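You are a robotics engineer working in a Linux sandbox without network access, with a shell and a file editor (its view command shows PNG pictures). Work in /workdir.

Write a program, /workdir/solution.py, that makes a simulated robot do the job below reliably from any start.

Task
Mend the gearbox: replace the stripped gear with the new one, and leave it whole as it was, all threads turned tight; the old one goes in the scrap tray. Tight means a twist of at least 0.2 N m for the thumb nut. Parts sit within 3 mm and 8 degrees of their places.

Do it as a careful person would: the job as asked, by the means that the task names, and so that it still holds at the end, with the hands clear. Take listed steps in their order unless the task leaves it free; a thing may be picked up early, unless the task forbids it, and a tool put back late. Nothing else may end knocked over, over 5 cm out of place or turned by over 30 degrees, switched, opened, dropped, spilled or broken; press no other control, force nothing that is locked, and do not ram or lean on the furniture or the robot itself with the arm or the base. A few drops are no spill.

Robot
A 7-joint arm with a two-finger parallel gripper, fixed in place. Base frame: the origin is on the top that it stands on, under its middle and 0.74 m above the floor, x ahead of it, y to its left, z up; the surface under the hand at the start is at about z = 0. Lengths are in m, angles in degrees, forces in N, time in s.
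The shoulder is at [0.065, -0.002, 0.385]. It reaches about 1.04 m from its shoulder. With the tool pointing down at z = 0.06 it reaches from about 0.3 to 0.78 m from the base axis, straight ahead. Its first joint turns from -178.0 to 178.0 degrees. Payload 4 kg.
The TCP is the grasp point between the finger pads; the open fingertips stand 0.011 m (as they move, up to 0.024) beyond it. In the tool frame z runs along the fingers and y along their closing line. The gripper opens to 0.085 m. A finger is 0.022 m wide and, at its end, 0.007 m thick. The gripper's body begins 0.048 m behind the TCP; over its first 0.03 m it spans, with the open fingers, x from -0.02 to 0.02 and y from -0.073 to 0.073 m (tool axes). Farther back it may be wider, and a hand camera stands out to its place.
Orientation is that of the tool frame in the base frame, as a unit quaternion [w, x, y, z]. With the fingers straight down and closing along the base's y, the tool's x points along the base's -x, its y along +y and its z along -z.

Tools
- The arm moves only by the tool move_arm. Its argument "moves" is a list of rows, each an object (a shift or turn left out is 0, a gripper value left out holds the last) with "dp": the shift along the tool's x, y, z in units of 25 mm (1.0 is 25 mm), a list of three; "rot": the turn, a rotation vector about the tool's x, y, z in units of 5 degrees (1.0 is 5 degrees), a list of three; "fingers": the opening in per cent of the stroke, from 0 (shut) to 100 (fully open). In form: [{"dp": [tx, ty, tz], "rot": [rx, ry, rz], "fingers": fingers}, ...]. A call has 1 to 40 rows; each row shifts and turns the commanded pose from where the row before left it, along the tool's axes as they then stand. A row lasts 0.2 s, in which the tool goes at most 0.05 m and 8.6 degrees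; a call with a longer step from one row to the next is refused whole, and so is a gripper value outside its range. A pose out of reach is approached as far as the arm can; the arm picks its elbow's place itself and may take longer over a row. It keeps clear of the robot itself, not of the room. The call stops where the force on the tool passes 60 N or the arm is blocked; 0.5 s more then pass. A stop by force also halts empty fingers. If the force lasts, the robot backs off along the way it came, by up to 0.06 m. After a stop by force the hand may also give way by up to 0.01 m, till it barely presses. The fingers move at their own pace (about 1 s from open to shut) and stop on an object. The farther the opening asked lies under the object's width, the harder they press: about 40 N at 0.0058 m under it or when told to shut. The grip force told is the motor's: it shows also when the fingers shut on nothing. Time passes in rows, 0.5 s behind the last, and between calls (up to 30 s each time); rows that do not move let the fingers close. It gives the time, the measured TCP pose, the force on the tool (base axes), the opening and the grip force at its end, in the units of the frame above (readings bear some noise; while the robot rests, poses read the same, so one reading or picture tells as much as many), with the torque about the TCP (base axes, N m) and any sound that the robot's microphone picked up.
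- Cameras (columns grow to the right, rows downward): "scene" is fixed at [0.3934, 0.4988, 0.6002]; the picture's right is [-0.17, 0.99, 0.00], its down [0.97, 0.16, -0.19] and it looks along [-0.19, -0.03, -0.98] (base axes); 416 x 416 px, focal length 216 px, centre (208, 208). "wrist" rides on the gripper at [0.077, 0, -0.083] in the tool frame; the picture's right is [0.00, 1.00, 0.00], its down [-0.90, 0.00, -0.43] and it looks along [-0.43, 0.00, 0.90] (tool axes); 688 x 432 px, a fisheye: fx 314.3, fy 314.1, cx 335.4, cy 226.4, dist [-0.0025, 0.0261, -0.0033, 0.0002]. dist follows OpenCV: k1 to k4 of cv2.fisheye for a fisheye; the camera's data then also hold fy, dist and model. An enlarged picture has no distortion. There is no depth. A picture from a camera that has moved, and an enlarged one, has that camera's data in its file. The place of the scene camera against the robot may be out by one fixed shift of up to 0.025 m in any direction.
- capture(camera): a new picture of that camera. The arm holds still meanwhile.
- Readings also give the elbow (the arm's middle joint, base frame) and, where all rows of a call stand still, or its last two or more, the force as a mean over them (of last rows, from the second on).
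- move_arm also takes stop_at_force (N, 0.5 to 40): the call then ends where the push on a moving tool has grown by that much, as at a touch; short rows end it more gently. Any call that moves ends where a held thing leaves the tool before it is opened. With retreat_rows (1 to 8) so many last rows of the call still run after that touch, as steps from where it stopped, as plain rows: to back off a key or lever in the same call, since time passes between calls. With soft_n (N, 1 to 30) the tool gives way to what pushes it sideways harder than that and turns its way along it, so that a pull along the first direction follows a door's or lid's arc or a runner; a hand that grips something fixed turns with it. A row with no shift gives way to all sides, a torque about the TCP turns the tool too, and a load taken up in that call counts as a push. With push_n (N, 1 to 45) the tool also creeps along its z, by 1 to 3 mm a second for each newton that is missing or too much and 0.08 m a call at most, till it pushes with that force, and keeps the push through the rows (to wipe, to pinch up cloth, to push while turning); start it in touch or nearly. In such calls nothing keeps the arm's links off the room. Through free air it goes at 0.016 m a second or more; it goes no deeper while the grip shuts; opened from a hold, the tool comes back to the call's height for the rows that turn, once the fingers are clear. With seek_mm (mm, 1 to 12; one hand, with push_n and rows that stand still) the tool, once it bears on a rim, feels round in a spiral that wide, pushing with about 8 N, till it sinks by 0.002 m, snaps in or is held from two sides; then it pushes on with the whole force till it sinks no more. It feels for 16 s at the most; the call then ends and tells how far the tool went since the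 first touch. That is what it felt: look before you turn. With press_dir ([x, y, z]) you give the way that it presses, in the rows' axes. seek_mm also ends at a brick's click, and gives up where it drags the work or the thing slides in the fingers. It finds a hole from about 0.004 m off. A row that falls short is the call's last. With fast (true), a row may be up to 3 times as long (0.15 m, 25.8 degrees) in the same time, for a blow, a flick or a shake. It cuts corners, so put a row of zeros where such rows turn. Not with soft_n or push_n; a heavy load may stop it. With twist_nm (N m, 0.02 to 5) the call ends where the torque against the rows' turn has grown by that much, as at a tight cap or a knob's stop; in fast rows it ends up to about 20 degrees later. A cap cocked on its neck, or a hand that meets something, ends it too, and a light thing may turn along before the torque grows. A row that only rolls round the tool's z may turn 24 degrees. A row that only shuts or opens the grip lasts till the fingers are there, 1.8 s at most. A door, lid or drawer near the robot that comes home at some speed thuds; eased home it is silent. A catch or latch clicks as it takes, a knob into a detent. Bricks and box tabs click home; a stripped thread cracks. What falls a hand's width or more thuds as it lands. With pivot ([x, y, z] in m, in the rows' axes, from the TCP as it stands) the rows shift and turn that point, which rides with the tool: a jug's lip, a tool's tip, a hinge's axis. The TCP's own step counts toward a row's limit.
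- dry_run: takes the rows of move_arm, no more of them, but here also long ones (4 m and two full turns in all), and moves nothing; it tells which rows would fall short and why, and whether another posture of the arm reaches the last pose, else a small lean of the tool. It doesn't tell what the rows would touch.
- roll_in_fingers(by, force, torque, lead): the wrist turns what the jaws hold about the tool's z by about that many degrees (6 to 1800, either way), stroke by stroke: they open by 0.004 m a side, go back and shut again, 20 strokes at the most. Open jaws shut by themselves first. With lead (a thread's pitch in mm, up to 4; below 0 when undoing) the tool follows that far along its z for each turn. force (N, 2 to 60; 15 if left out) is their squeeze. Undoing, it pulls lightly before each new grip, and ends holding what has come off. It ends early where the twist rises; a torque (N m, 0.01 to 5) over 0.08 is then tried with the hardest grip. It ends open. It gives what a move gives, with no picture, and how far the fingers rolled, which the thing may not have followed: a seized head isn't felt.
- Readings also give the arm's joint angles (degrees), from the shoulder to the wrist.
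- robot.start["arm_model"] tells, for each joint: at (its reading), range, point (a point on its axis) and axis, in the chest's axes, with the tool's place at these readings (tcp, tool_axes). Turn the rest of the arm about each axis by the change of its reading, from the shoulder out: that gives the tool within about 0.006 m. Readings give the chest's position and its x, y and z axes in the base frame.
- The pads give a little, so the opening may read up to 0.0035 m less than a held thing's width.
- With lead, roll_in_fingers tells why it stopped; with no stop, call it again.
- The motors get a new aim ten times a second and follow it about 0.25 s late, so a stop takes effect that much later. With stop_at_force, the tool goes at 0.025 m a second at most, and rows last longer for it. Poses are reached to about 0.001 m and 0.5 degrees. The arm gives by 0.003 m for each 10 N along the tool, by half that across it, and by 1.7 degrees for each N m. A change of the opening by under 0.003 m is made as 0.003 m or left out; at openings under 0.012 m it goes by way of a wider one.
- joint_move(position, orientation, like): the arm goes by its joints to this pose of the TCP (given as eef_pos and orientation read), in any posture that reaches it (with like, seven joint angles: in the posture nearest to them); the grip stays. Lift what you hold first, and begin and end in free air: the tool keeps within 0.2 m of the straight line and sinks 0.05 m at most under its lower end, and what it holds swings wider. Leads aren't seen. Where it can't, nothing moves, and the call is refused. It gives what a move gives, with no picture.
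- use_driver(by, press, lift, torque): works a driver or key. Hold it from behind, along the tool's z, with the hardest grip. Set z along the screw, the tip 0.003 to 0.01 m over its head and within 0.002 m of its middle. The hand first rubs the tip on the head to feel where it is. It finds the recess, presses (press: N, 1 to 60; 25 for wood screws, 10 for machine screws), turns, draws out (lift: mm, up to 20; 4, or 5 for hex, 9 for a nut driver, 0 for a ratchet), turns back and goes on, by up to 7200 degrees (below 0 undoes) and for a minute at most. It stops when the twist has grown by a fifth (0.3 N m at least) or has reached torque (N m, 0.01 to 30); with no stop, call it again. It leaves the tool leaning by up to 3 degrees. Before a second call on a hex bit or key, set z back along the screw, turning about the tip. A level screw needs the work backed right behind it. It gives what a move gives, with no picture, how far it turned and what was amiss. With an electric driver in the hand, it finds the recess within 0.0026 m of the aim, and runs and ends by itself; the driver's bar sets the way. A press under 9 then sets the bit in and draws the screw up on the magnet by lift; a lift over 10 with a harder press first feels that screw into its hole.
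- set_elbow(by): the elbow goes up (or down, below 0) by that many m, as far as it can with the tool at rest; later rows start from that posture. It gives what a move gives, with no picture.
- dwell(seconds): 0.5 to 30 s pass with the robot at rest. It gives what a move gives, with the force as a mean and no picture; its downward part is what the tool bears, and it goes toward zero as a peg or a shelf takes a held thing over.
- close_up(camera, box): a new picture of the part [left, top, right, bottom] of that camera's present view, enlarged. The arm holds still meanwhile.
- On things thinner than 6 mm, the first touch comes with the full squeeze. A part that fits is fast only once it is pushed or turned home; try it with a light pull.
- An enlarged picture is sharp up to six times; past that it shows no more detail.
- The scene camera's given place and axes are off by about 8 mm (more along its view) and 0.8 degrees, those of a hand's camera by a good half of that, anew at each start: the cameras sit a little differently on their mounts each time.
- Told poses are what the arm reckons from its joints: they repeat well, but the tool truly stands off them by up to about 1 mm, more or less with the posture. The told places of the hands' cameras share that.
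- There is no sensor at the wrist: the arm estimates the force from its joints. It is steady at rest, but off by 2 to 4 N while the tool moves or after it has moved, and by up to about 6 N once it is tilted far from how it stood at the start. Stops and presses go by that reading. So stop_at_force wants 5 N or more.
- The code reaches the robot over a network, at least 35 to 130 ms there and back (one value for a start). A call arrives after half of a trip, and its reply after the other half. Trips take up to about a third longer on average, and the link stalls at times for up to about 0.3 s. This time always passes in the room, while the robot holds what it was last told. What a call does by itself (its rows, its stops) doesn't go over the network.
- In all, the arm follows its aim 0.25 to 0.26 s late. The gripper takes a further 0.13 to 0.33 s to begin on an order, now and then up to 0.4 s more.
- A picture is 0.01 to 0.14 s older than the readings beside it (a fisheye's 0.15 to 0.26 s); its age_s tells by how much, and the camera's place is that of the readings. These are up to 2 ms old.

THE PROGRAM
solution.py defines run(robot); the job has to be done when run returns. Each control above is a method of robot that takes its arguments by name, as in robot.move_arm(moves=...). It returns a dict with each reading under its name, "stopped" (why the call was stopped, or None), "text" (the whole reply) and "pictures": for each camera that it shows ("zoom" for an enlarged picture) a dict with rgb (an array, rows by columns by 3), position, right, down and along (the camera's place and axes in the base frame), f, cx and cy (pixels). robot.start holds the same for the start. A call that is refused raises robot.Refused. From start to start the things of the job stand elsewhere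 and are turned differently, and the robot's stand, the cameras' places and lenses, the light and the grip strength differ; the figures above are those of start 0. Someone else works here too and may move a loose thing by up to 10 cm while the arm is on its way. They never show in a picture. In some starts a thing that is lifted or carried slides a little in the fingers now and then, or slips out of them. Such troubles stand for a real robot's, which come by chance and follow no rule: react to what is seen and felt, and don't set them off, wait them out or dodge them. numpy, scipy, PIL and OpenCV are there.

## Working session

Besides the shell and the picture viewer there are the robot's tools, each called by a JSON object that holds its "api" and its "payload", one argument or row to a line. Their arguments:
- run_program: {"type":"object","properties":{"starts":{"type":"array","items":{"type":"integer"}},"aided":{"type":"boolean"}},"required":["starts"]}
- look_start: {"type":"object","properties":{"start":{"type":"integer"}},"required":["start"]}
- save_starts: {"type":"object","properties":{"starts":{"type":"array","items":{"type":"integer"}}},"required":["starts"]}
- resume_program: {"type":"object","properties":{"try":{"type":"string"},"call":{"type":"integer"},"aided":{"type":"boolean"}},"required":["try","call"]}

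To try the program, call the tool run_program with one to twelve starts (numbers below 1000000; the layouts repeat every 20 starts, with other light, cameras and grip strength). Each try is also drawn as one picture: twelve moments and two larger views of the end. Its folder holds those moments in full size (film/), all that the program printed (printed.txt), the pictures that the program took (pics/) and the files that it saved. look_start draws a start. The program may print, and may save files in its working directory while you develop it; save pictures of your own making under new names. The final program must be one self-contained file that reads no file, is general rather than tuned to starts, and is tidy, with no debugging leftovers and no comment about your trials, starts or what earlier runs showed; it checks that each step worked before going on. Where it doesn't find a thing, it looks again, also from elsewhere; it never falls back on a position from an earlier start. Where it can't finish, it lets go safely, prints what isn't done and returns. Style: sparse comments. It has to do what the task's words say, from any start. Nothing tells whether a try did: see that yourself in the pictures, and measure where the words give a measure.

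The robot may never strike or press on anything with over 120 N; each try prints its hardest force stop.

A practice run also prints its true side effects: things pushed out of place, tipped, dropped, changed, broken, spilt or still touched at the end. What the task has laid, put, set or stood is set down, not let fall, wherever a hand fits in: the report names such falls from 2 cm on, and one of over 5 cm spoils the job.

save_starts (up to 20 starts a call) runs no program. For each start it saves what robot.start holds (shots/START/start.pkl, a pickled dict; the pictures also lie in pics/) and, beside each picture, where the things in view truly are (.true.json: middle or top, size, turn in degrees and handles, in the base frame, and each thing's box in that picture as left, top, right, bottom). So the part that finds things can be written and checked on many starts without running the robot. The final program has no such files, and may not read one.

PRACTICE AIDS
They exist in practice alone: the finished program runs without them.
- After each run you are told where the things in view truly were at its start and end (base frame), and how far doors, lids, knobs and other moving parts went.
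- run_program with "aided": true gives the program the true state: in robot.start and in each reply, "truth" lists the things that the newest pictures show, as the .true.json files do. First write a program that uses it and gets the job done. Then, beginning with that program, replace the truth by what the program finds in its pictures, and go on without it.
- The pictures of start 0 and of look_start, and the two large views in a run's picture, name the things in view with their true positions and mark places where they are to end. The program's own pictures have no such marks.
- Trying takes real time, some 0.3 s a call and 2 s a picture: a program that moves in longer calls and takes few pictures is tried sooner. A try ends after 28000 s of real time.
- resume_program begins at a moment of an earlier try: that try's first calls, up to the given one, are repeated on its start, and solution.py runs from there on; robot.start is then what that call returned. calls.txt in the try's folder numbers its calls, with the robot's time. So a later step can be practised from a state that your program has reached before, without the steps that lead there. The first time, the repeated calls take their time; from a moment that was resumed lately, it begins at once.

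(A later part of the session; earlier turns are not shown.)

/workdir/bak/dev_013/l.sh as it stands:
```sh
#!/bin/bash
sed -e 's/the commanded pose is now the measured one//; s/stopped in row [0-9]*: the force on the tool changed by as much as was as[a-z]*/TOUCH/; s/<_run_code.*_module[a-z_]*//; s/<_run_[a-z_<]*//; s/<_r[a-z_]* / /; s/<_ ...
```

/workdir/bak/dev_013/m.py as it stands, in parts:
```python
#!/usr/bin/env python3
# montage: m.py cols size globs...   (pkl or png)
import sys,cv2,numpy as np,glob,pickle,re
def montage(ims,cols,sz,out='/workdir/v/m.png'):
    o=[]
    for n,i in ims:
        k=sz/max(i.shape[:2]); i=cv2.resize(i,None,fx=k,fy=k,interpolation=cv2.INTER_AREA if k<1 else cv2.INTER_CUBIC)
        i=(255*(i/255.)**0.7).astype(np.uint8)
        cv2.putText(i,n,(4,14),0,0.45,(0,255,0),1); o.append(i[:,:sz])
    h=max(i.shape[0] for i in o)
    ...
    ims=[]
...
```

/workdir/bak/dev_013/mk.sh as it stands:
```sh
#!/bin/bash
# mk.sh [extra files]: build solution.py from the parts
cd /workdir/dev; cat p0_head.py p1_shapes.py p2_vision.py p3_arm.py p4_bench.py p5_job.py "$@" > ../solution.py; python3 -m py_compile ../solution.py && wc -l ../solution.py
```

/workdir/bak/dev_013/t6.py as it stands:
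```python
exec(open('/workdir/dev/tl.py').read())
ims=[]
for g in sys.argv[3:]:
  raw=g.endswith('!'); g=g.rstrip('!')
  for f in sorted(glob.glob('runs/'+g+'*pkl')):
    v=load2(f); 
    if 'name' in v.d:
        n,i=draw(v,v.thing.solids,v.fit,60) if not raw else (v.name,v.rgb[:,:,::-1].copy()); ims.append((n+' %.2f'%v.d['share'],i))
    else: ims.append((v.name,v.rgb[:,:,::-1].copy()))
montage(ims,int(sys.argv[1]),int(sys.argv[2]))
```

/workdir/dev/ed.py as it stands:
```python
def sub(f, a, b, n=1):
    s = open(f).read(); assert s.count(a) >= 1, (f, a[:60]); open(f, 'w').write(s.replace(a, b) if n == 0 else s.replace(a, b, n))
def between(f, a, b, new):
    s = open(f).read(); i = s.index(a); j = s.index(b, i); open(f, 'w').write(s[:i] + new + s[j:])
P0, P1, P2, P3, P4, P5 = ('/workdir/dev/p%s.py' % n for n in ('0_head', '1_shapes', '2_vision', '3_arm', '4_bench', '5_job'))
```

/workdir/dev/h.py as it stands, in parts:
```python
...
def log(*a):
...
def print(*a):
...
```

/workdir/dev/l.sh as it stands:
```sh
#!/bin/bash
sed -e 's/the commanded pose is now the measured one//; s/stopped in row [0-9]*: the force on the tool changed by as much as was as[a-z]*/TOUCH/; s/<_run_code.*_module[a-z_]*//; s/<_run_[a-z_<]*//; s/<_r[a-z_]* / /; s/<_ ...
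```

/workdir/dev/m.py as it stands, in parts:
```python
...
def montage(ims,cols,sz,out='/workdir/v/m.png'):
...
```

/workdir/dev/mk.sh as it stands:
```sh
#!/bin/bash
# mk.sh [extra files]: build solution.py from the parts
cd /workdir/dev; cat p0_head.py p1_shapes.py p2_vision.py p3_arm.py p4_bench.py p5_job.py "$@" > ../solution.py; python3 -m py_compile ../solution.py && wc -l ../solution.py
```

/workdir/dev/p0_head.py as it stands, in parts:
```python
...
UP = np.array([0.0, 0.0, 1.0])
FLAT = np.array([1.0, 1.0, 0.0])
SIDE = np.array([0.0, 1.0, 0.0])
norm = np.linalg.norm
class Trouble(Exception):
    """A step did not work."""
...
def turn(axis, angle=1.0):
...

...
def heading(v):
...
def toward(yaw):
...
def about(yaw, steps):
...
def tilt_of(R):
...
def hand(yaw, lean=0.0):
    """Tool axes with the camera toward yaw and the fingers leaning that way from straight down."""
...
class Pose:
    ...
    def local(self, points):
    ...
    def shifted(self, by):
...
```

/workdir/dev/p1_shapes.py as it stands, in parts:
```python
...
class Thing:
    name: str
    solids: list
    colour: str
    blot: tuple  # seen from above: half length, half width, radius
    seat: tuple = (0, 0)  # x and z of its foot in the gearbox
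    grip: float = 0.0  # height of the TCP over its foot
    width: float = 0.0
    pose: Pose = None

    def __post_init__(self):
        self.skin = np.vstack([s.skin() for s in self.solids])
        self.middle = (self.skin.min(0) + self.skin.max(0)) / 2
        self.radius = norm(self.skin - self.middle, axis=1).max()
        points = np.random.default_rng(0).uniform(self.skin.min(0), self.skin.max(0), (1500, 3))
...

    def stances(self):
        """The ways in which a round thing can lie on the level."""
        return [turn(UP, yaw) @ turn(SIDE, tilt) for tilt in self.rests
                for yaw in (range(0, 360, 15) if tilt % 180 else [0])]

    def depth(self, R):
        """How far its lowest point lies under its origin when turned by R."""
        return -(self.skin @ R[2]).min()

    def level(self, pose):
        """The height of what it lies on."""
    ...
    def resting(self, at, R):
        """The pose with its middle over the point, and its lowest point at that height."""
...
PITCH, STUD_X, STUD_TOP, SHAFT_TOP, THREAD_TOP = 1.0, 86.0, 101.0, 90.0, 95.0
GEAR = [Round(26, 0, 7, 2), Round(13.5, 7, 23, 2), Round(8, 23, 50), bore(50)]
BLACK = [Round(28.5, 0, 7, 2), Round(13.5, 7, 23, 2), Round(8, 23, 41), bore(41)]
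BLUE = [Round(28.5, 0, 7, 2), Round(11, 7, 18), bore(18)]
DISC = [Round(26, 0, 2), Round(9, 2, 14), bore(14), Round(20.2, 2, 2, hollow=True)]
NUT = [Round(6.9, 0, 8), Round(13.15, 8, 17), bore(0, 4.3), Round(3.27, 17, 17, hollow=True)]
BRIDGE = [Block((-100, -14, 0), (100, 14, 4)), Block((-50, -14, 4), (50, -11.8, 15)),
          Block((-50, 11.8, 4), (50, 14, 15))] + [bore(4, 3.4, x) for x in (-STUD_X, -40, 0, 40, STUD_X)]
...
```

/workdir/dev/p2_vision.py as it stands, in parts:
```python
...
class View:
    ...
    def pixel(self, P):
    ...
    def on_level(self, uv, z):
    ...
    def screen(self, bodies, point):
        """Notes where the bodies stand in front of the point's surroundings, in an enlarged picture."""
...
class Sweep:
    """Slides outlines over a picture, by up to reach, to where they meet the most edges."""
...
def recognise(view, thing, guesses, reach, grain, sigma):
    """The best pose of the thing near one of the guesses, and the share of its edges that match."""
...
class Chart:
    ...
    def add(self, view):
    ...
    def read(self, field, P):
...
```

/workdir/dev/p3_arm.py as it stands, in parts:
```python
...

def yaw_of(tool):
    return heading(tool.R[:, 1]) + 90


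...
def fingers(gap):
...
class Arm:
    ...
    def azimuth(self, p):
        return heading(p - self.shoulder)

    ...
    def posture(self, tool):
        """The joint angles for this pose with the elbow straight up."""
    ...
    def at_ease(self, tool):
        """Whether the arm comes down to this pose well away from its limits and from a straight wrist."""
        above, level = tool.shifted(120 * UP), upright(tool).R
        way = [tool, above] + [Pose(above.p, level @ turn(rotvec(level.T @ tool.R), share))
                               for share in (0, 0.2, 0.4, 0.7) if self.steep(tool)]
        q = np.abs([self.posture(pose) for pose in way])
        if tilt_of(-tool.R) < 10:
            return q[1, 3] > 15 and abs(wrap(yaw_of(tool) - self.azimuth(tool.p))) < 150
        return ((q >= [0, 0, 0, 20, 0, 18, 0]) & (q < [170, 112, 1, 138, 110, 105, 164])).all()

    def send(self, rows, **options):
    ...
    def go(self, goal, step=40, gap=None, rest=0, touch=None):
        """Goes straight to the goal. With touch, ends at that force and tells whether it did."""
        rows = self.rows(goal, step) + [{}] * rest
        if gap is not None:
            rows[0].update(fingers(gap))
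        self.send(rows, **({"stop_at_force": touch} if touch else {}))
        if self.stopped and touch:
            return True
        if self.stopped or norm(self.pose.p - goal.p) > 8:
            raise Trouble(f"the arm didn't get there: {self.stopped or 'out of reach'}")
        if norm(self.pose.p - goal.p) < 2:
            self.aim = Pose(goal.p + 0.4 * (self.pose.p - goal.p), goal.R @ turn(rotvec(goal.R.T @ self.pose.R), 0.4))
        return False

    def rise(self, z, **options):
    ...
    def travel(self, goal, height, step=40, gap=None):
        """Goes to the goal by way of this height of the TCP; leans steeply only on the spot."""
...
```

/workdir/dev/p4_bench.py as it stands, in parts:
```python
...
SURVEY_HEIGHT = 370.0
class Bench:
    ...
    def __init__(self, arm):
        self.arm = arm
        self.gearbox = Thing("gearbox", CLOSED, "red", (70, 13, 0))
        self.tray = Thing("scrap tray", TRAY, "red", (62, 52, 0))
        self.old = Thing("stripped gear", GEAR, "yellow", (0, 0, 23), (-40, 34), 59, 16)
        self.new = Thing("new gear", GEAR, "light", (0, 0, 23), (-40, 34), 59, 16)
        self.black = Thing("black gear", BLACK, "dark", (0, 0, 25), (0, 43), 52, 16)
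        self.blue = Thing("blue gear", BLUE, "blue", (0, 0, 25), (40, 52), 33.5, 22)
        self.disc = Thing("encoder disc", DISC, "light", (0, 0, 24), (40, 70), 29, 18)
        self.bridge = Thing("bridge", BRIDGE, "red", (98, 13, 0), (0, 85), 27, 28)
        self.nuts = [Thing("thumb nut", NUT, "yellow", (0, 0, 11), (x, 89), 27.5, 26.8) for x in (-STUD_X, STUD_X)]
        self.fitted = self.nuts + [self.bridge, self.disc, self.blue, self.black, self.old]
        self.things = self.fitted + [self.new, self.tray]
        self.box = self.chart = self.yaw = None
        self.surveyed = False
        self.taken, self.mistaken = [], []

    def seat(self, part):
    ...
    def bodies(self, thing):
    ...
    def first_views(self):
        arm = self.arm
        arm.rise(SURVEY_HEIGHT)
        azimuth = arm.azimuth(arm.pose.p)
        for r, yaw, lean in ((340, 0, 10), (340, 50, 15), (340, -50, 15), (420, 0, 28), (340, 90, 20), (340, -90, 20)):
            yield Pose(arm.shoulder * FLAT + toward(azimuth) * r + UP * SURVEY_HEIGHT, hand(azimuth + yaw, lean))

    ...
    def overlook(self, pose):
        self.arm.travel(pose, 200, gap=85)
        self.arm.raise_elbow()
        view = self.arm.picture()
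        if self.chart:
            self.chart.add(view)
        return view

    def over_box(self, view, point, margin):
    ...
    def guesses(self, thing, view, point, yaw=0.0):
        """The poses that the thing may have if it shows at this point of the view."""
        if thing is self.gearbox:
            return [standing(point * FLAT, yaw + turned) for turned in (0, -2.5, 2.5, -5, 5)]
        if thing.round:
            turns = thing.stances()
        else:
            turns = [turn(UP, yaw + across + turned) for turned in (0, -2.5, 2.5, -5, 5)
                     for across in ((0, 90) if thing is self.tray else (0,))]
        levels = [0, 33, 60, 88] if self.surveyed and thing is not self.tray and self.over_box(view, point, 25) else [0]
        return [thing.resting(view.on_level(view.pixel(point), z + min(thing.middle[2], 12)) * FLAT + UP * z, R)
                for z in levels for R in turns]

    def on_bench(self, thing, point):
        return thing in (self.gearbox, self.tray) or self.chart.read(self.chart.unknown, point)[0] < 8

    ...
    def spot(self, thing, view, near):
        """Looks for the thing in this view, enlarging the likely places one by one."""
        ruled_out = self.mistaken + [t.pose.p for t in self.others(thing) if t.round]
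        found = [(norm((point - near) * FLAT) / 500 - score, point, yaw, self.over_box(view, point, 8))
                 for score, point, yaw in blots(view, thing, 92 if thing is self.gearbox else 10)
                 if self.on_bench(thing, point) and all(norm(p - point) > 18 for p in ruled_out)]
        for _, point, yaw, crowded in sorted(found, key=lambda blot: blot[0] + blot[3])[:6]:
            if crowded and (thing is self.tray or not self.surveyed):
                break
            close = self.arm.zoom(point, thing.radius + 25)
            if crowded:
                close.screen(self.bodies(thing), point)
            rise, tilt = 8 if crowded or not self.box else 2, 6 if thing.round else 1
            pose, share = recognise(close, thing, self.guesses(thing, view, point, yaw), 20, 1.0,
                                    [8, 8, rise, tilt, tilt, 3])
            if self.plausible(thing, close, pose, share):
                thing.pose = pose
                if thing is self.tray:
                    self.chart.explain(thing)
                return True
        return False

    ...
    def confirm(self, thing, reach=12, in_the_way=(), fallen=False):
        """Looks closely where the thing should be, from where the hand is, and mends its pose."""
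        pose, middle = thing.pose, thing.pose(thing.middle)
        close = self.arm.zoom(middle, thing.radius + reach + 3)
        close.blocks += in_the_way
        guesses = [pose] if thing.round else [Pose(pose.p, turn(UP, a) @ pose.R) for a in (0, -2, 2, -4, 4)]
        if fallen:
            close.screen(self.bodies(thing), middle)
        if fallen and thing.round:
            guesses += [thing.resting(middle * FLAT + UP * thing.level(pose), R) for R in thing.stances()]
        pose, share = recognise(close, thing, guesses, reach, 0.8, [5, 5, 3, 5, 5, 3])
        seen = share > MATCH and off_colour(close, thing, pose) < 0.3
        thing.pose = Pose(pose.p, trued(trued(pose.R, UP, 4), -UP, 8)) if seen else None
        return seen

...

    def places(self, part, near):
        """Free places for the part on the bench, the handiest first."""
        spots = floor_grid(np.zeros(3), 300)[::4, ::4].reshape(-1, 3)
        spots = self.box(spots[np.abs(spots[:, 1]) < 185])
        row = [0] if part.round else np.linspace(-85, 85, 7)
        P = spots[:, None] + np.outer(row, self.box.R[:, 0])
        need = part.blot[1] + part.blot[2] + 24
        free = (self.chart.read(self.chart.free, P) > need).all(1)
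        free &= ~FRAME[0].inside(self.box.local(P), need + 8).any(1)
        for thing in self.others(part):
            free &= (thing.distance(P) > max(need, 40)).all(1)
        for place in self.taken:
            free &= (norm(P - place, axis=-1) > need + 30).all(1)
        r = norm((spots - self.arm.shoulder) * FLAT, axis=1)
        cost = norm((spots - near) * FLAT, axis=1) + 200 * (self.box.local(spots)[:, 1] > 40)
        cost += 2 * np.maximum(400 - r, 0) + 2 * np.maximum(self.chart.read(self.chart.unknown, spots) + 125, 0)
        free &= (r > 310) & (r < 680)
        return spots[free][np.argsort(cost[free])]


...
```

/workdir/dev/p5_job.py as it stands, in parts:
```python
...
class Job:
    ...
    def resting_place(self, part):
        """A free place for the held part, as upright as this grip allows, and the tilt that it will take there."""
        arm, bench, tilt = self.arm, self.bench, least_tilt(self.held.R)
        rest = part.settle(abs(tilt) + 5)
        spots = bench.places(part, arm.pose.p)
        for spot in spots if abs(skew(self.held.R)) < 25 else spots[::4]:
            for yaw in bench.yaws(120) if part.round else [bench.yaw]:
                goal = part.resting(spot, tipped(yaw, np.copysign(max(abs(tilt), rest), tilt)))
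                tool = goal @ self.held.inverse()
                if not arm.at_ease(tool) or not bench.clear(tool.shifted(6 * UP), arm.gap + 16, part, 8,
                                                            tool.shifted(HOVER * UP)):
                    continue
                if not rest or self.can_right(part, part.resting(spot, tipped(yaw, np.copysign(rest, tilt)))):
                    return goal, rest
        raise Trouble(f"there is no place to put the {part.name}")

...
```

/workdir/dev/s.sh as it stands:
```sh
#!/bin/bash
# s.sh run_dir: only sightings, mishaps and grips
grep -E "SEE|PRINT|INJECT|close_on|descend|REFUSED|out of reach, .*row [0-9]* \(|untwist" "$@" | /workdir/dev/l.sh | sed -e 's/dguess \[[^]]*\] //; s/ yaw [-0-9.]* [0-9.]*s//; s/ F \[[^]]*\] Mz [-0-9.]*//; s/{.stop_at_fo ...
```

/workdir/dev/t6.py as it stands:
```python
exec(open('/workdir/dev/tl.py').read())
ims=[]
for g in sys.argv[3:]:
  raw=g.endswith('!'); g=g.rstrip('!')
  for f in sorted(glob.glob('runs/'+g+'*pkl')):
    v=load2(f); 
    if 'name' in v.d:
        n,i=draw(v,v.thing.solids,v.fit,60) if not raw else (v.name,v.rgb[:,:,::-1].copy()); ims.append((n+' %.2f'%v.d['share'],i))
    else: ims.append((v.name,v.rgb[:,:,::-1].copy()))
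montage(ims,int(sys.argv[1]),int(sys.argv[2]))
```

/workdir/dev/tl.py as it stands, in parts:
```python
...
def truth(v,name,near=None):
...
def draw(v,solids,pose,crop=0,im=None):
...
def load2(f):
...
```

View /workdir/v/m.png

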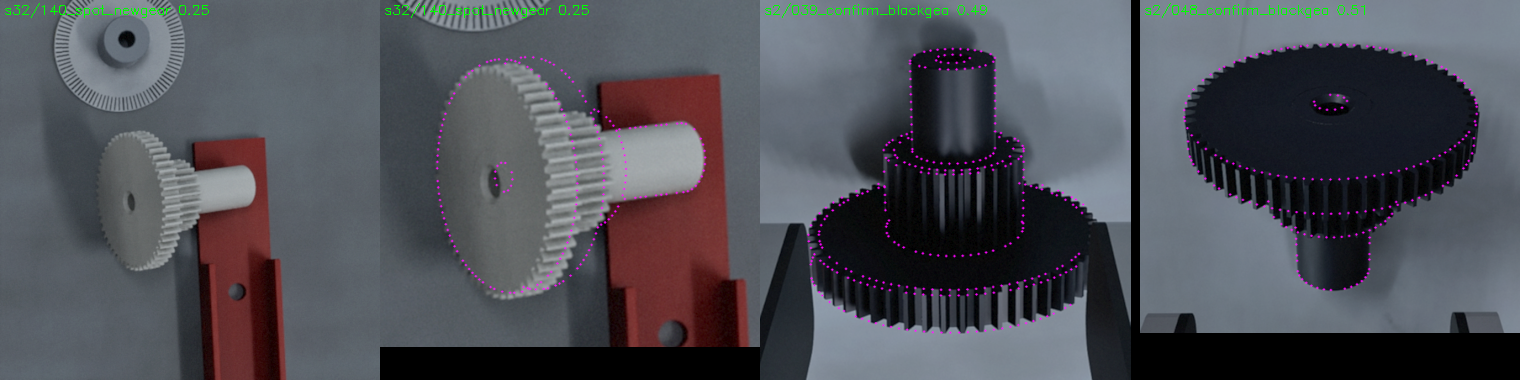

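```bash
cd /workdir; python3 dev/t6.py 4 380 '016_start5/029!' '016_start17/036!' '016_start9/023!' '016_start46/*wide' 2>/dev/null; python3 dev/t6.py 3 400 '016_start5/029!' '016_start17/036!' '016_start9/023!'; dev/s.sh runs/016_start9/log.txt | grep -E "PRINT|descend" | cut -c1-140 | head -30
```

```text
71 163 descend<park<_w p [25.9 -409.8 27.4] gap 26.8 q [-99 52 -6 113 20 15 -14] TOUCH 
123 299 descend<park<_w p [85.8 -650.7 28.] gap 26.8 q [-88 70 -2 55 3 53 -4] TOUCH 
135 319 descend<park<_w p [15.4 -550.9 27.8] gap 28.0 q [-96 60 -2 82 3 36 1] TOUCH 
147 340 descend<park<_h<park<_w p [165.3 -671.9 28.6] gap 18.0 q [-81 75 -1 44 1 60 -9] TOUCH 
PRINT encoder disc: test lay
220 442 descend<park<fetch<_w p [-80. -405.2 26.6] gap 51.6 q [-147 85 -10 73 -40 78 157] 
PRINT encoder disc: the place for the encoder disc isn't free
231 464 descend<park<fetch<_w p [-81.6 -475.9 29.8] gap 51.6 q [-142 83 -3 79 -61 73 161] 
PRINT encoder disc: the place for the encoder disc isn't free
242 487 descend<park<fetch<_w p [-86.3 -554.3 35.5] gap 51.6 q [-134 85 -1 65 -67 78 151] 
PRINT encoder disc: the place for the encoder disc isn't free
253 510 descend<park<fetch<_w p [-81. -622. 40.9] gap 51.6 q [-136 83 -11 74 -77 61 154] 
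PRINT encoder disc: the place for the encoder disc isn't free
PRINT encoder disc: there is no place to put the encoder disc
PRINT encoder disc: there is no place to put the encoder disc
PRINT encoder disc: there is no place to put the encoder disc
PRINT encoder disc: there is no place to put the encoder disc
PRINT encoder disc: there is no place to put the encoder disc
PRINT Stopped: the encoder disc can't be managed.
PRINT Not done: taking off the encoder disc; taking off the blue gear; taking off the black gear; scrapping the stripped gear; fitting the n
```

View /workdir/v/m.png

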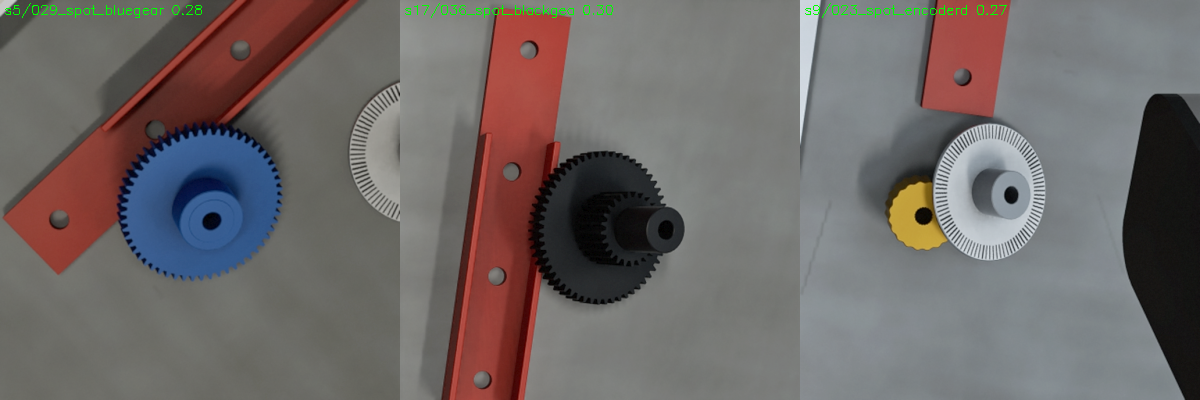

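```bash
cd /workdir
cat dev/slips.py; python3 dev/slips.py runs/012_* runs/013_* runs/015_* runs/016_* 2>&1 | cut -c1-170 | head -70
```

```text
"""Where real slips happened and where the part was found next (gearbox frame)."""
import sys,glob,re,numpy as np
for f in sorted(sum([glob.glob(f'/workdir/runs/{a}_start*/log.txt') for a in sys.argv[1:]],[])):
    L=open(f).read().split('\n'); cal=[l for l in L if l.startswith('CAL')]
    if not cal: continue
    m=re.search(r'\] \[([^\]]*)\] (\S+)',cal[0]); c=np.array(m[1].split(),float); a=np.radians(float(m[2]))
    old=[l for l in L if 'SEE' in l and 'scrap tray' in l]
    R=np.array([[np.cos(a),-np.sin(a),0],[np.sin(a),np.cos(a),0],[0,0,1]])
    if c[0]>200: R=R*[-1,-1,1] if R[0,0]>0 else R
    loc=lambda p:((np.array(p.split(),float)-c)@R).round().astype(int)
    for i,l in enumerate(L):
        if 'slipped out' in l:
            p=re.search(r' p \[([^\]]*)\]',L[i-1])[1]; name=l[6:].split(':')[0]
            s=[k for k in L[i:i+30] if 'SEE' in k and name in k and float(re.search(r'share (\S+)',k)[1])>.34]
            q=re.search(r'share \S+ \[([^\]]*)\] tilt (\d+)',s[0]) if s else None
            print(f.split('/')[-2],name,L[i-1].split()[2][:24],loc(p),'->',*((loc(q[1]),'tilt',q[2],'d',int(np.linalg.norm((loc(q[1])-loc(p))[:2]))) if q else ()))
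```

```bash
cd /workdir; python3 dev/slips.py 012 013 015 016 2>&1 | cut -c1-170 | head -70
```

```text
013_start12 blue gear rise<lift<pick<fetch<_ru [ -40 -180  123] -> [ -40 -180   -1] tilt 0 d 0
013_start15 thumb nut travel<hover<park<_run_c [-150  -40   86] -> [-150  -32    6] tilt 51 d 8
013_start16 new gear rise<lift<pick<fetch<_ru [ 45 -87 128] -> [ 42 -86   0] tilt 0 d 3
013_start16 thumb nut travel<hover<mount<_run_ [-87  -7 147] -> [-147 -233   -1] tilt 5 d 233
013_start16 thumb nut hover<park<fetch<_run_co [-172 -122   81] -> [-237  -50   -2] tilt 1 d 97
013_start16 thumb nut descend<park<fetch<_run_ [ -25 -105   40] ->
013_start3 thumb nut travel<hover<park<_run_c [ -90 -100  140] -> [-188 -150   -1] tilt 6 d 110
013_start3 thumb nut rise<lift<pick<fetch<_ru [-169 -159  149] -> [-179 -153   18] tilt 174 d 11
013_start4 thumb nut travel<hover<park<_run_c [ -90 -100  146] -> [-94 -86   0] tilt 2 d 14
013_start4 blue gear travel<hover<park<_run_c [ 119 -180  151] -> [ 132 -193   -1] tilt 0 d 18
013_start6 blue gear rise<lift<pick<fetch<_ru [-181 -180  114] -> [-185 -180   -1] tilt 0 d 4
013_start7 thumb nut rise<lift<pick<fetch<_ru [174   0  54] -> [173  -1   0] tilt 2 d 1
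015_start24 thumb nut travel<hover<_h<park<_ru [150 -40 146] -> [155 -20  -2] tilt 5 d 20
015_start24 thumb nut rise<lift<pick<fetch<_ru [160 -26  72] -> [166 -17  17] tilt 179 d 10
015_start35 thumb nut travel<hover<_h<park<fet [  43 -100  147] -> [  43 -112    0] tilt 2 d 12
016_start34 black gear pull<lift<pick<fetch<_w< [  0   0 143] -> [ 1  0 42] tilt 0 d 1
016_start46 encoder disc pull<lift<pick<fetch<_w< [ 40   0 131] -> [-80 -27  14] tilt 180 d 123
```

```bash
cd /workdir; cat > dev/x5.py <<'E'


def _run(robot):
    job = Job(robot); arm = job.arm
    def at(az, r, z, yaw=0, lean=0): return Pose(arm.shoulder * FLAT + toward(az) * r + UP * z, hand(az + yaw, lean))
    def go(goal, **k):
        try: arm.go(goal, **k); return True
        except Trouble as t: return False
    def jm():
        try: arm.read(robot.joint_move(position=robot.o['eef_pos'], orientation=robot.o['orientation'], like=np.add(arm.joints, [-20, 0, -28, 0, 0, 0, 0]).tolist()))
        except robot.Refused as e: log('REF', e)
    go(arm.aim.shifted(30 * UP)); arm.read(robot.set_elbow(by=-0.02)); log('ELBOW', robot.o['elbow']); go(arm.aim.shifted(30 * UP))
    for mode in (0, 1, 0, 1):
        log('MODE', mode)
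        go(at(70, 470, 340)); arm.read(robot.joint_move(position=robot.o['eef_pos'], orientation=robot.o['orientation'], like=arm.posture(arm.pose).tolist()))
        go(at(92, 470, 340, 60 * mode)); 
        for goal in (at(106, 470, 340), at(106, 470, 370, -60), at(100, 420, 200, -100), at(60, 470, 340)):
            for k in range(3):
                if go(goal): break
                jm() if mode else arm.read(robot.set_elbow(by=-0.02))
E
dev/mk.sh h.py x5.py
```

```text
1437 ../solution.py
```

{"api": "run_program", "payload": {
  "starts": [40],
  "aided": true
}}

```text
start 40: the program ran to its end; ended at 59 s after 31 calls; force stops 0; side effects: none; picture: runs/019_start40/film.png
truly, at the start (base frame, m): new gear middle [0.114, 0.255, 0.025], turned 3.0 degrees; black gear middle [0.301, 0.335, 0.064], turned -135.0 degrees; blue gear middle [0.273, 0.307, 0.061], turned -132.0 degrees; encoder disc middle [0.273, 0.307, 0.077], turned -135.0 degrees; bearing bridge middle [0.301, 0.335, 0.093], turned -135.0 degrees; thumb nut middle [0.362, 0.396, 0.097], turned -135.0 degrees; thumb nut middle [0.24, 0.274, 0.097], turned -135.0 degrees; stripped gear middle [0.33, 0.363, 0.059], turned -135.0 degrees; scrap top [0.528, 0.491, 0.004], turned -135.0 degrees
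truly, at the end (base frame, m): new gear middle [0.114, 0.255, 0.025], turned 3.0 degrees; black gear middle [0.301, 0.335, 0.064], turned -135.0 degrees; blue gear middle [0.273, 0.307, 0.061], turned -132.0 degrees; encoder disc middle [0.273, 0.307, 0.077], turned -135.0 degrees; bearing bridge middle [0.301, 0.335, 0.093], turned -135.0 degrees; thumb nut middle [0.362, 0.396, 0.097], turned -135.0 degrees; thumb nut middle [0.24, 0.274, 0.097], turned -135.0 degrees; stripped gear middle [0.33, 0.363, 0.059], turned -135.0 degrees; scrap top [0.528, 0.491, 0.004], turned -135.0 degrees; scrap tray middle [0.528, 0.491, 0.014], turned -135.0 degrees
```

```bash
cd /workdir; cat runs/019_start40/log.txt | dev/l.sh | sed -e 's/ F \[[^]]*\] Mz [-0-9.]* gap [0-9.]*//; s/_run_code//; s/{.position.*}//; s/stopped in row/SIR/; s/the arm was //; s/..stops so far.*//' | cut -c1-170
```

```text
1 1  p [-20.3 471. 369.4] q [92 25 -11 81 5 73 76] 
2 3 set_elbow  {'by': -0.02} p [-19.8 471.1 368.7] q [74 30 -41 80 20 76 63] 
ELBOW [0.1239, 0.2009, 0.7488]
3 4  p [-20.1 471.2 399.2] q [74 29 -42 76 19 81 64] 
MODE 0
4 7  p [221. 442. 340.3] q [60 26 -14 86 6 68 -5] 
5 8 joint_move   p [221. 441.9 340.2] q [68 25 -2 86 0 68 0] 
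6 10  p [42.7 469.5 339.8] q [84 25 -11 86 5 68 -4] 
7 11  p [-70.1 451.7 340.] q [93 26 -18 86 8 68 -7] 
8 13  p [-69.1 452.4 370.7] q [91 25 -21 82 9 73 -68] 
9 15  p [-12.8 413.9 199.9] q [93 31 -8 108 6 41 -105] 
10 18  p [295.7 405.9 339.6] q [44 27 -22 86 10 69 -8] 
MODE 1
11 19  p [220.1 441.5 340.] q [53 27 -25 86 12 69 -11] 
12 21 joint_move   p [219.8 441.7 339.6] q [68 25 -2 86 1 68 -1] 
13 24  p [43.4 469.4 341.] q [76 26 -23 86 11 68 50] 
14 25  p [-69.6 452. 340.7] q [92 26 -20 86 9 68 -8] 
15 27  p [-68.5 451.6 370.3] q [90 25 -23 82 10 74 -68] 
16 29  p [-13. 414.2 199.9] q [93 31 -9 108 7 40 -106] 
17 32  p [294.6 408.3 339.2] q [44 27 -24 86 11 69 -9] 
MODE 0
18 33  p [220. 441.7 339.6] q [52 27 -27 86 13 69 -11] 
19 35 joint_move   p [219.4 441.8 339.7] q [68 25 -1 86 0 68 0] 
20 37  p [45. 469.7 338.9] q [84 25 -10 86 5 68 -4] 
21 38  p [-69.7 451.2 339.2] q [94 26 -18 86 9 68 -7] 
22 41  p [-70.5 451.8 369.4] q [91 25 -22 82 9 73 -68] 
23 43  p [-13. 413.5 200.] q [92 31 -10 108 7 41 -106] 
24 45  p [295. 406.4 340.2] q [43 27 -24 86 11 68 -9] 
MODE 1
25 47  p [220.2 441.5 339.4] q [52 27 -27 86 13 69 -11] 
26 48 joint_move   p [219.9 441.4 339.2] q [68 25 -2 86 1 68 -1] 
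27 51  p [43.6 469.5 340.5] q [76 27 -23 86 11 68 50] 
28 53  p [-69.5 451.4 340.5] q [92 26 -20 86 9 68 -8] 
29 55  p [-69.7 451.9 370.6] q [90 25 -23 82 10 73 -68] 
30 57  p [-12.9 413.5 199.7] q [92 31 -9 108 7 41 -106] 
31 60  p [295.4 406.9 339.9] q [43 27 -24 86 11 68 -9] 
```

```bash
cd /workdir; mkdir -p bak/dev_016; cp dev/p?_*.py bak/dev_016/; cat > /tmp/e.py <<'E'
exec(open('/workdir/dev/ed.py').read())
# arm: blocked by its own mast
sub(P3, '''        rows = self.rows(goal, step) + [{}] * rest
        if gap is not None:
            rows[0].update(fingers(gap))
        self.send(rows, **({"stop_at_force": touch} if touch else {}))
        if self.stopped and touch:
''', '''        for tries_left in (3, 2, 1, 0):
            rows = self.rows(goal, step) + [{}] * rest
            if gap is not None:
                rows[0].update(fingers(gap))
            self.send(rows, **({"stop_at_force": touch} if touch else {}))
            if "robot's body" not in self.stopped:
                break
            if not tries_left:
                raise Trouble("the arm is in its own way")
            self.read(self.robot.set_elbow(by=0.3 if self.joints[2] > 0 else -0.02))
        if self.stopped and touch:
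''')
sub(P3, '''        q = np.abs([self.posture(pose) for pose in way])
''', '''        q = np.array([self.posture(pose) for pose in way])
        if ((q[:, 0] > MAST + 10) & (q[:, 1] < 50)).any():
            return False
        q = np.abs(q)
''')
sub(P3, '''def yaw_of(tool):''', '''MAST = 85.0  # beyond this azimuth the elbow comes near the robot's mast


def yaw_of(tool):''')
sub(P4, "azimuth = arm.azimuth(arm.pose.p)\n        for r, yaw", "azimuth = min(arm.azimuth(arm.pose.p), MAST)\n        for r, yaw")
sub(P4, '''        arm.rise(SURVEY_HEIGHT)
''', '')
sub(P4, "self.arm.travel(pose, 200, gap=85)", "self.arm.travel(pose, 200 if self.box else 280, gap=85)")

# shapes: homes, waists, propped stances
sub(P1, '''    grip: float = 0.0''', '''    home: tuple = (0, 0)  # x and y beside the gearbox where it is best laid aside
    grip: float = 0.0''')
between(P1, '    def stances(self):', '    def depth(self', '''    def stances(self, yaw, fallen):
        """The ways in which it may lie: on the level or, after a fall, also propped on something."""
        if self.round:
            tilts = self.rests + [t for t in range(20, 180, 20) if fallen and min(abs(t - r) for r in self.rests) > 5]
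            return [turn(UP, yaw) @ turn(SIDE, tilt) for tilt in tilts
                    for yaw in np.arange(0, 360, 17 / max(np.sin(np.radians(tilt)), 0.01))]
        rolls, pitches = ((0, 25, -25, 55, -55, 90, -90, 180), (0, 9, -9)) if fallen else ([0], [0])
        return [turn(UP, yaw + turned) @ turn(SIDE, pitch) @ turn([1, 0, 0], roll)
                for roll, pitch, turned in product(rolls, pitches, (0, -2.5, 2.5, -5, 5))]

''')
between(P4, '        self.old = Thing', '        self.fitted =', '''        self.old = Thing("stripped gear", GEAR, "yellow", (0, 0, 23), (-40, 34), (-160, -110), 59, 16)
        self.new = Thing("new gear", GEAR, "light", (0, 0, 23), (-40, 34), (-160, -110), 59, 16)
        self.black = Thing("black gear", BLACK, "dark", (0, 0, 25), (0, 43), (-80, -110), 52, 16)
        self.blue = Thing("blue gear", BLUE, "blue", (0, 0, 25), (40, 52), (0, -110), 33.5, 22)
        self.disc = Thing("encoder disc", DISC, "light", (0, 0, 24), (40, 70), (80, -110), 29, 18)
        self.bridge = Thing("bridge", BRIDGE, "red", (98, 13, 0), (0, 85), (0, -180), 27, 28)
        self.nuts = [Thing("thumb nut", NUT, "yellow", (0, 0, 11), (x, 89), (1.9 * x, -40), 27.5, 26.8)
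                     for x in (-STUD_X, STUD_X)]
''')
between(P4, '        if thing is self.gearbox:\n            return [standing', '    def on_bench', '''        if thing is self.gearbox:
            return [Pose(point * FLAT, R) for R in thing.stances(yaw, False)]
        fallen = self.surveyed and thing is not self.tray
        turns = thing.stances(yaw, fallen) + (thing.stances(yaw + 90, False) if thing is self.tray else [])
        levels = [0, 33, 60, 88] if fallen and self.over_box(view, point, 25) else [0]
        return [thing.resting(view.on_level(view.pixel(point), z + min(thing.middle[2], 12)) * FLAT + UP * z, R)
                for z in levels for R in turns] + [self.seat(thing)] * fallen

''')
sub(P4, '''        for _, point, yaw, crowded in sorted(''', '''        if self.surveyed and thing is not self.tray and norm((self.seat(thing).p - near) * FLAT) < 60:
            found.append((-3, self.seat(thing)(thing.middle), self.yaw, True))
        for _, point, yaw, crowded in sorted(''')
sub(P4, '''            rise, tilt = 8 if crowded or not self.box else 2, 6 if thing.round else 1
''', '''            rise = 8 if crowded or not self.box else 4 if self.surveyed else 2
            tilt = 1 if thing in (self.gearbox, self.tray) else 8
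''')
between(P4, '        guesses = [pose] if thing.round', '        pose, share = recognise(close, thing, guesses, reach, 0.8', '''        guesses = [Pose(pose.p, turn(UP, a) @ pose.R) for a in about(0, [0] if thing.round else [0, 2, 4])]
        if fallen:
            close.screen(self.bodies(thing), middle)
            guesses += [thing.resting(middle * FLAT + UP * thing.level(pose), R)
                        for R in thing.stances(heading(pose.R[:, 0]), True)]
''')
sub(P4, "def places(self, part, near):", "def places(self, part):")
sub(P4, '''        cost = norm((spots - near) * FLAT, axis=1) + 200 * (self.box.local(spots)[:, 1] > 40)
''', '''        local = self.box.local(spots)
        cost = norm(local[:, :2] - part.home, axis=1) + 200 * (local[:, 1] > 40)
        cost += 8 * np.maximum(self.arm.azimuth(spots.T) - MAST, 0)
''')
sub(P3, "        return heading(p - self.shoulder)", "        return heading((p - self.shoulder).T)")
sub(P4, "self.arm.azimuth(spots.T)", "self.arm.azimuth(spots)")
sub(P5, "bench.places(part, arm.pose.p)", "bench.places(part)", 0)
E
python3 /tmp/e.py; cat > dev/t19.py <<'E'
# refit saved spot/confirm pictures with the present stances: t19.py run/prefix ...
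exec(open('/workdir/dev/tl.py').read())
ims=[]
for g in sys.argv[1:]:
  for f in sorted(glob.glob('runs/'+g+'*pkl')):
    v=load2(f); th=v.thing; m=v.guesses[0](th.middle); t0=time.time()
    G=[th.resting(m*FLAT,R) for R in th.stances(heading(v.guesses[0].R[:,0]),True)]
    pose,share=recognise(v,th,G,20,1.0,[8,8,4,8,8,3])
    T=truth(v,{'bridge':'bearing bridge'}.get(th.name,th.name),m)
    print(v.name,len(G),'%.2f'%share,'was %.2f'%v.d['share'],'tilt %.0f'%tilt_of(pose.R),T and (T.get('tilt'),pose(th.middle)-1000*np.array(T['centre'])),'%.1fs'%(time.time()-t0))
    n,i=draw(v,th.solids,pose,60); ims.append((n+' %.2f'%share,i))
montage(ims,5,280)
E
python3 dev/t19.py 016_start32/140 016_start32/141 016_start32/182 016_start5/023 016_start5/025 016_start5/027 016_start5/029 016_start5/040 016_start17/029 016_start17/030 016_start17/031 016_start17/036 016_start9/016 016_start9/023 016_start9/030
```

```text
s32/140_spot_newgear 146 0.28 was 0.25 tilt 114 (106, array([-1.85, -1.84, -2.04])) 1.1s
s32/141_spot_newgear 146 0.21 was 0.24 tilt 63 (106, array([-123.79,  118.26,   15.57])) 1.0s
s32/182_spot_newgear 146 0.29 was 0.27 tilt 114 (106, array([-2.14, -1.8 , -2.38])) 1.0s
s5/023_spot_bluegear 148 0.58 was 0.18 tilt 22 (22, array([ 0.36, -1.48, -1.29])) 1.0s
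s5/025_spot_bluegear 148 0.59 was 0.22 tilt 22 (22, array([-0.72, -1.51, -2.08])) 1.0s
s5/027_spot_bluegear 148 0.56 was 0.22 tilt 22 (22, array([-0.61, -2.1 , -0.75])) 1.7s
s5/029_spot_bluegear 148 0.59 was 0.28 tilt 22 (22, array([ 0.27, -0.91, -1.98])) 1.1s
s5/040_spot_bluegear 148 0.43 was 0.36 tilt 90 (22, array([-328.13,  361.36,   10.21])) 1.2s
s17/029_spot_blackgea 126 0.63 was 0.26 tilt 19 (19, array([-0.4 , -3.6 , -1.33])) 1.1s
s17/030_spot_blackgea 126 0.27 was 0.27 tilt 61 (19, array([-97.24,  84.  ,   6.73])) 1.1s
s17/031_spot_blackgea 126 0.16 was 0.16 tilt 99 (19, array([79.36, 35.16, -8.28])) 1.1s
s17/036_spot_blackgea 126 0.63 was 0.30 tilt 19 (19, array([-1.13, -3.41, -1.06])) 1.1s
s9/016_spot_encoderd 126 0.66 was 0.23 tilt 25 (25, array([ 0.15, -1.  , -1.01])) 1.0s
s9/023_spot_encoderd 126 0.64 was 0.27 tilt 25 (25, array([ 0.15, -0.44, -1.33])) 0.9s
s9/030_spot_encoderd 126 0.61 was 0.20 tilt 25 (25, array([-0.66, -0.84, -1.16])) 0.9s
```

```bash
cd /workdir; cat > dev/t20.py <<'E'
exec(open('/workdir/dev/tl.py').read())
f=glob.glob('runs/016_start32/140*pkl')[0]; v=load2(f); th=v.thing; m=v.guesses[0](th.middle)
T=truth(v,th.name,m); print(T)
G=[th.resting(m*FLAT,R) for R in th.stances(0,True)]
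sw=Sweep(v,m,20,1.0); rk=sorted((sw(th,g) for g in G),key=lambda x:-x[0]); ims=[]
for s,p in rk[:10]:
    pose,share=recognise(v,th,[p],1,1.0,[8,8,4,8,8,3])
    print('%.2f'%s,round(tilt_of(p.R)),round(heading(p.R[:,2])),'->','%.2f'%share,round(tilt_of(pose.R)),round(heading(pose.R[:,2])),pose(th.middle)-1000*np.array(T['centre']))
    n,i=draw(v,th.solids,pose,60); ims.append((' %.2f'%share,i))
montage(ims,5,300)
E
python3 dev/t20.py
```

```text
{'name': 'new gear', 'centre': [-0.102, -0.56, 0.019], 'size': [0.049, 0.049, 0.05], 'yaw': -79.0, 'tilt': 106, 'foot_top_z': [-0.019, 0.056]}
3.70 113 -175 -> 0.28 114 -174 [-1.85 -1.84 -2.04]
3.08 100 -170 -> 0.36 103 -175 [ 0.32 -1.53  1.43]
2.43 113 0 -> 0.19 113 3 [-3.27 19.83 -0.11]
2.33 40 -175 -> 0.15 39 -177 [ 5.18 -0.68 14.55]
2.25 60 98 -> 0.13 60 97 [-5.01 14.78 11.99]
2.13 60 177 -> 0.17 59 -178 [ 4.52 -0.27 19.21]
2.05 100 0 -> 0.22 103 0 [ 1.26 19.84  7.13]
1.93 140 0 -> 0.17 138 3 [ 7.85 17.79  6.26]
1.93 120 177 -> 0.16 119 179 [ 2.61  0.53 -1.78]
1.89 100 86 -> 0.14 99 85 [4.45 3.53 4.37]
```

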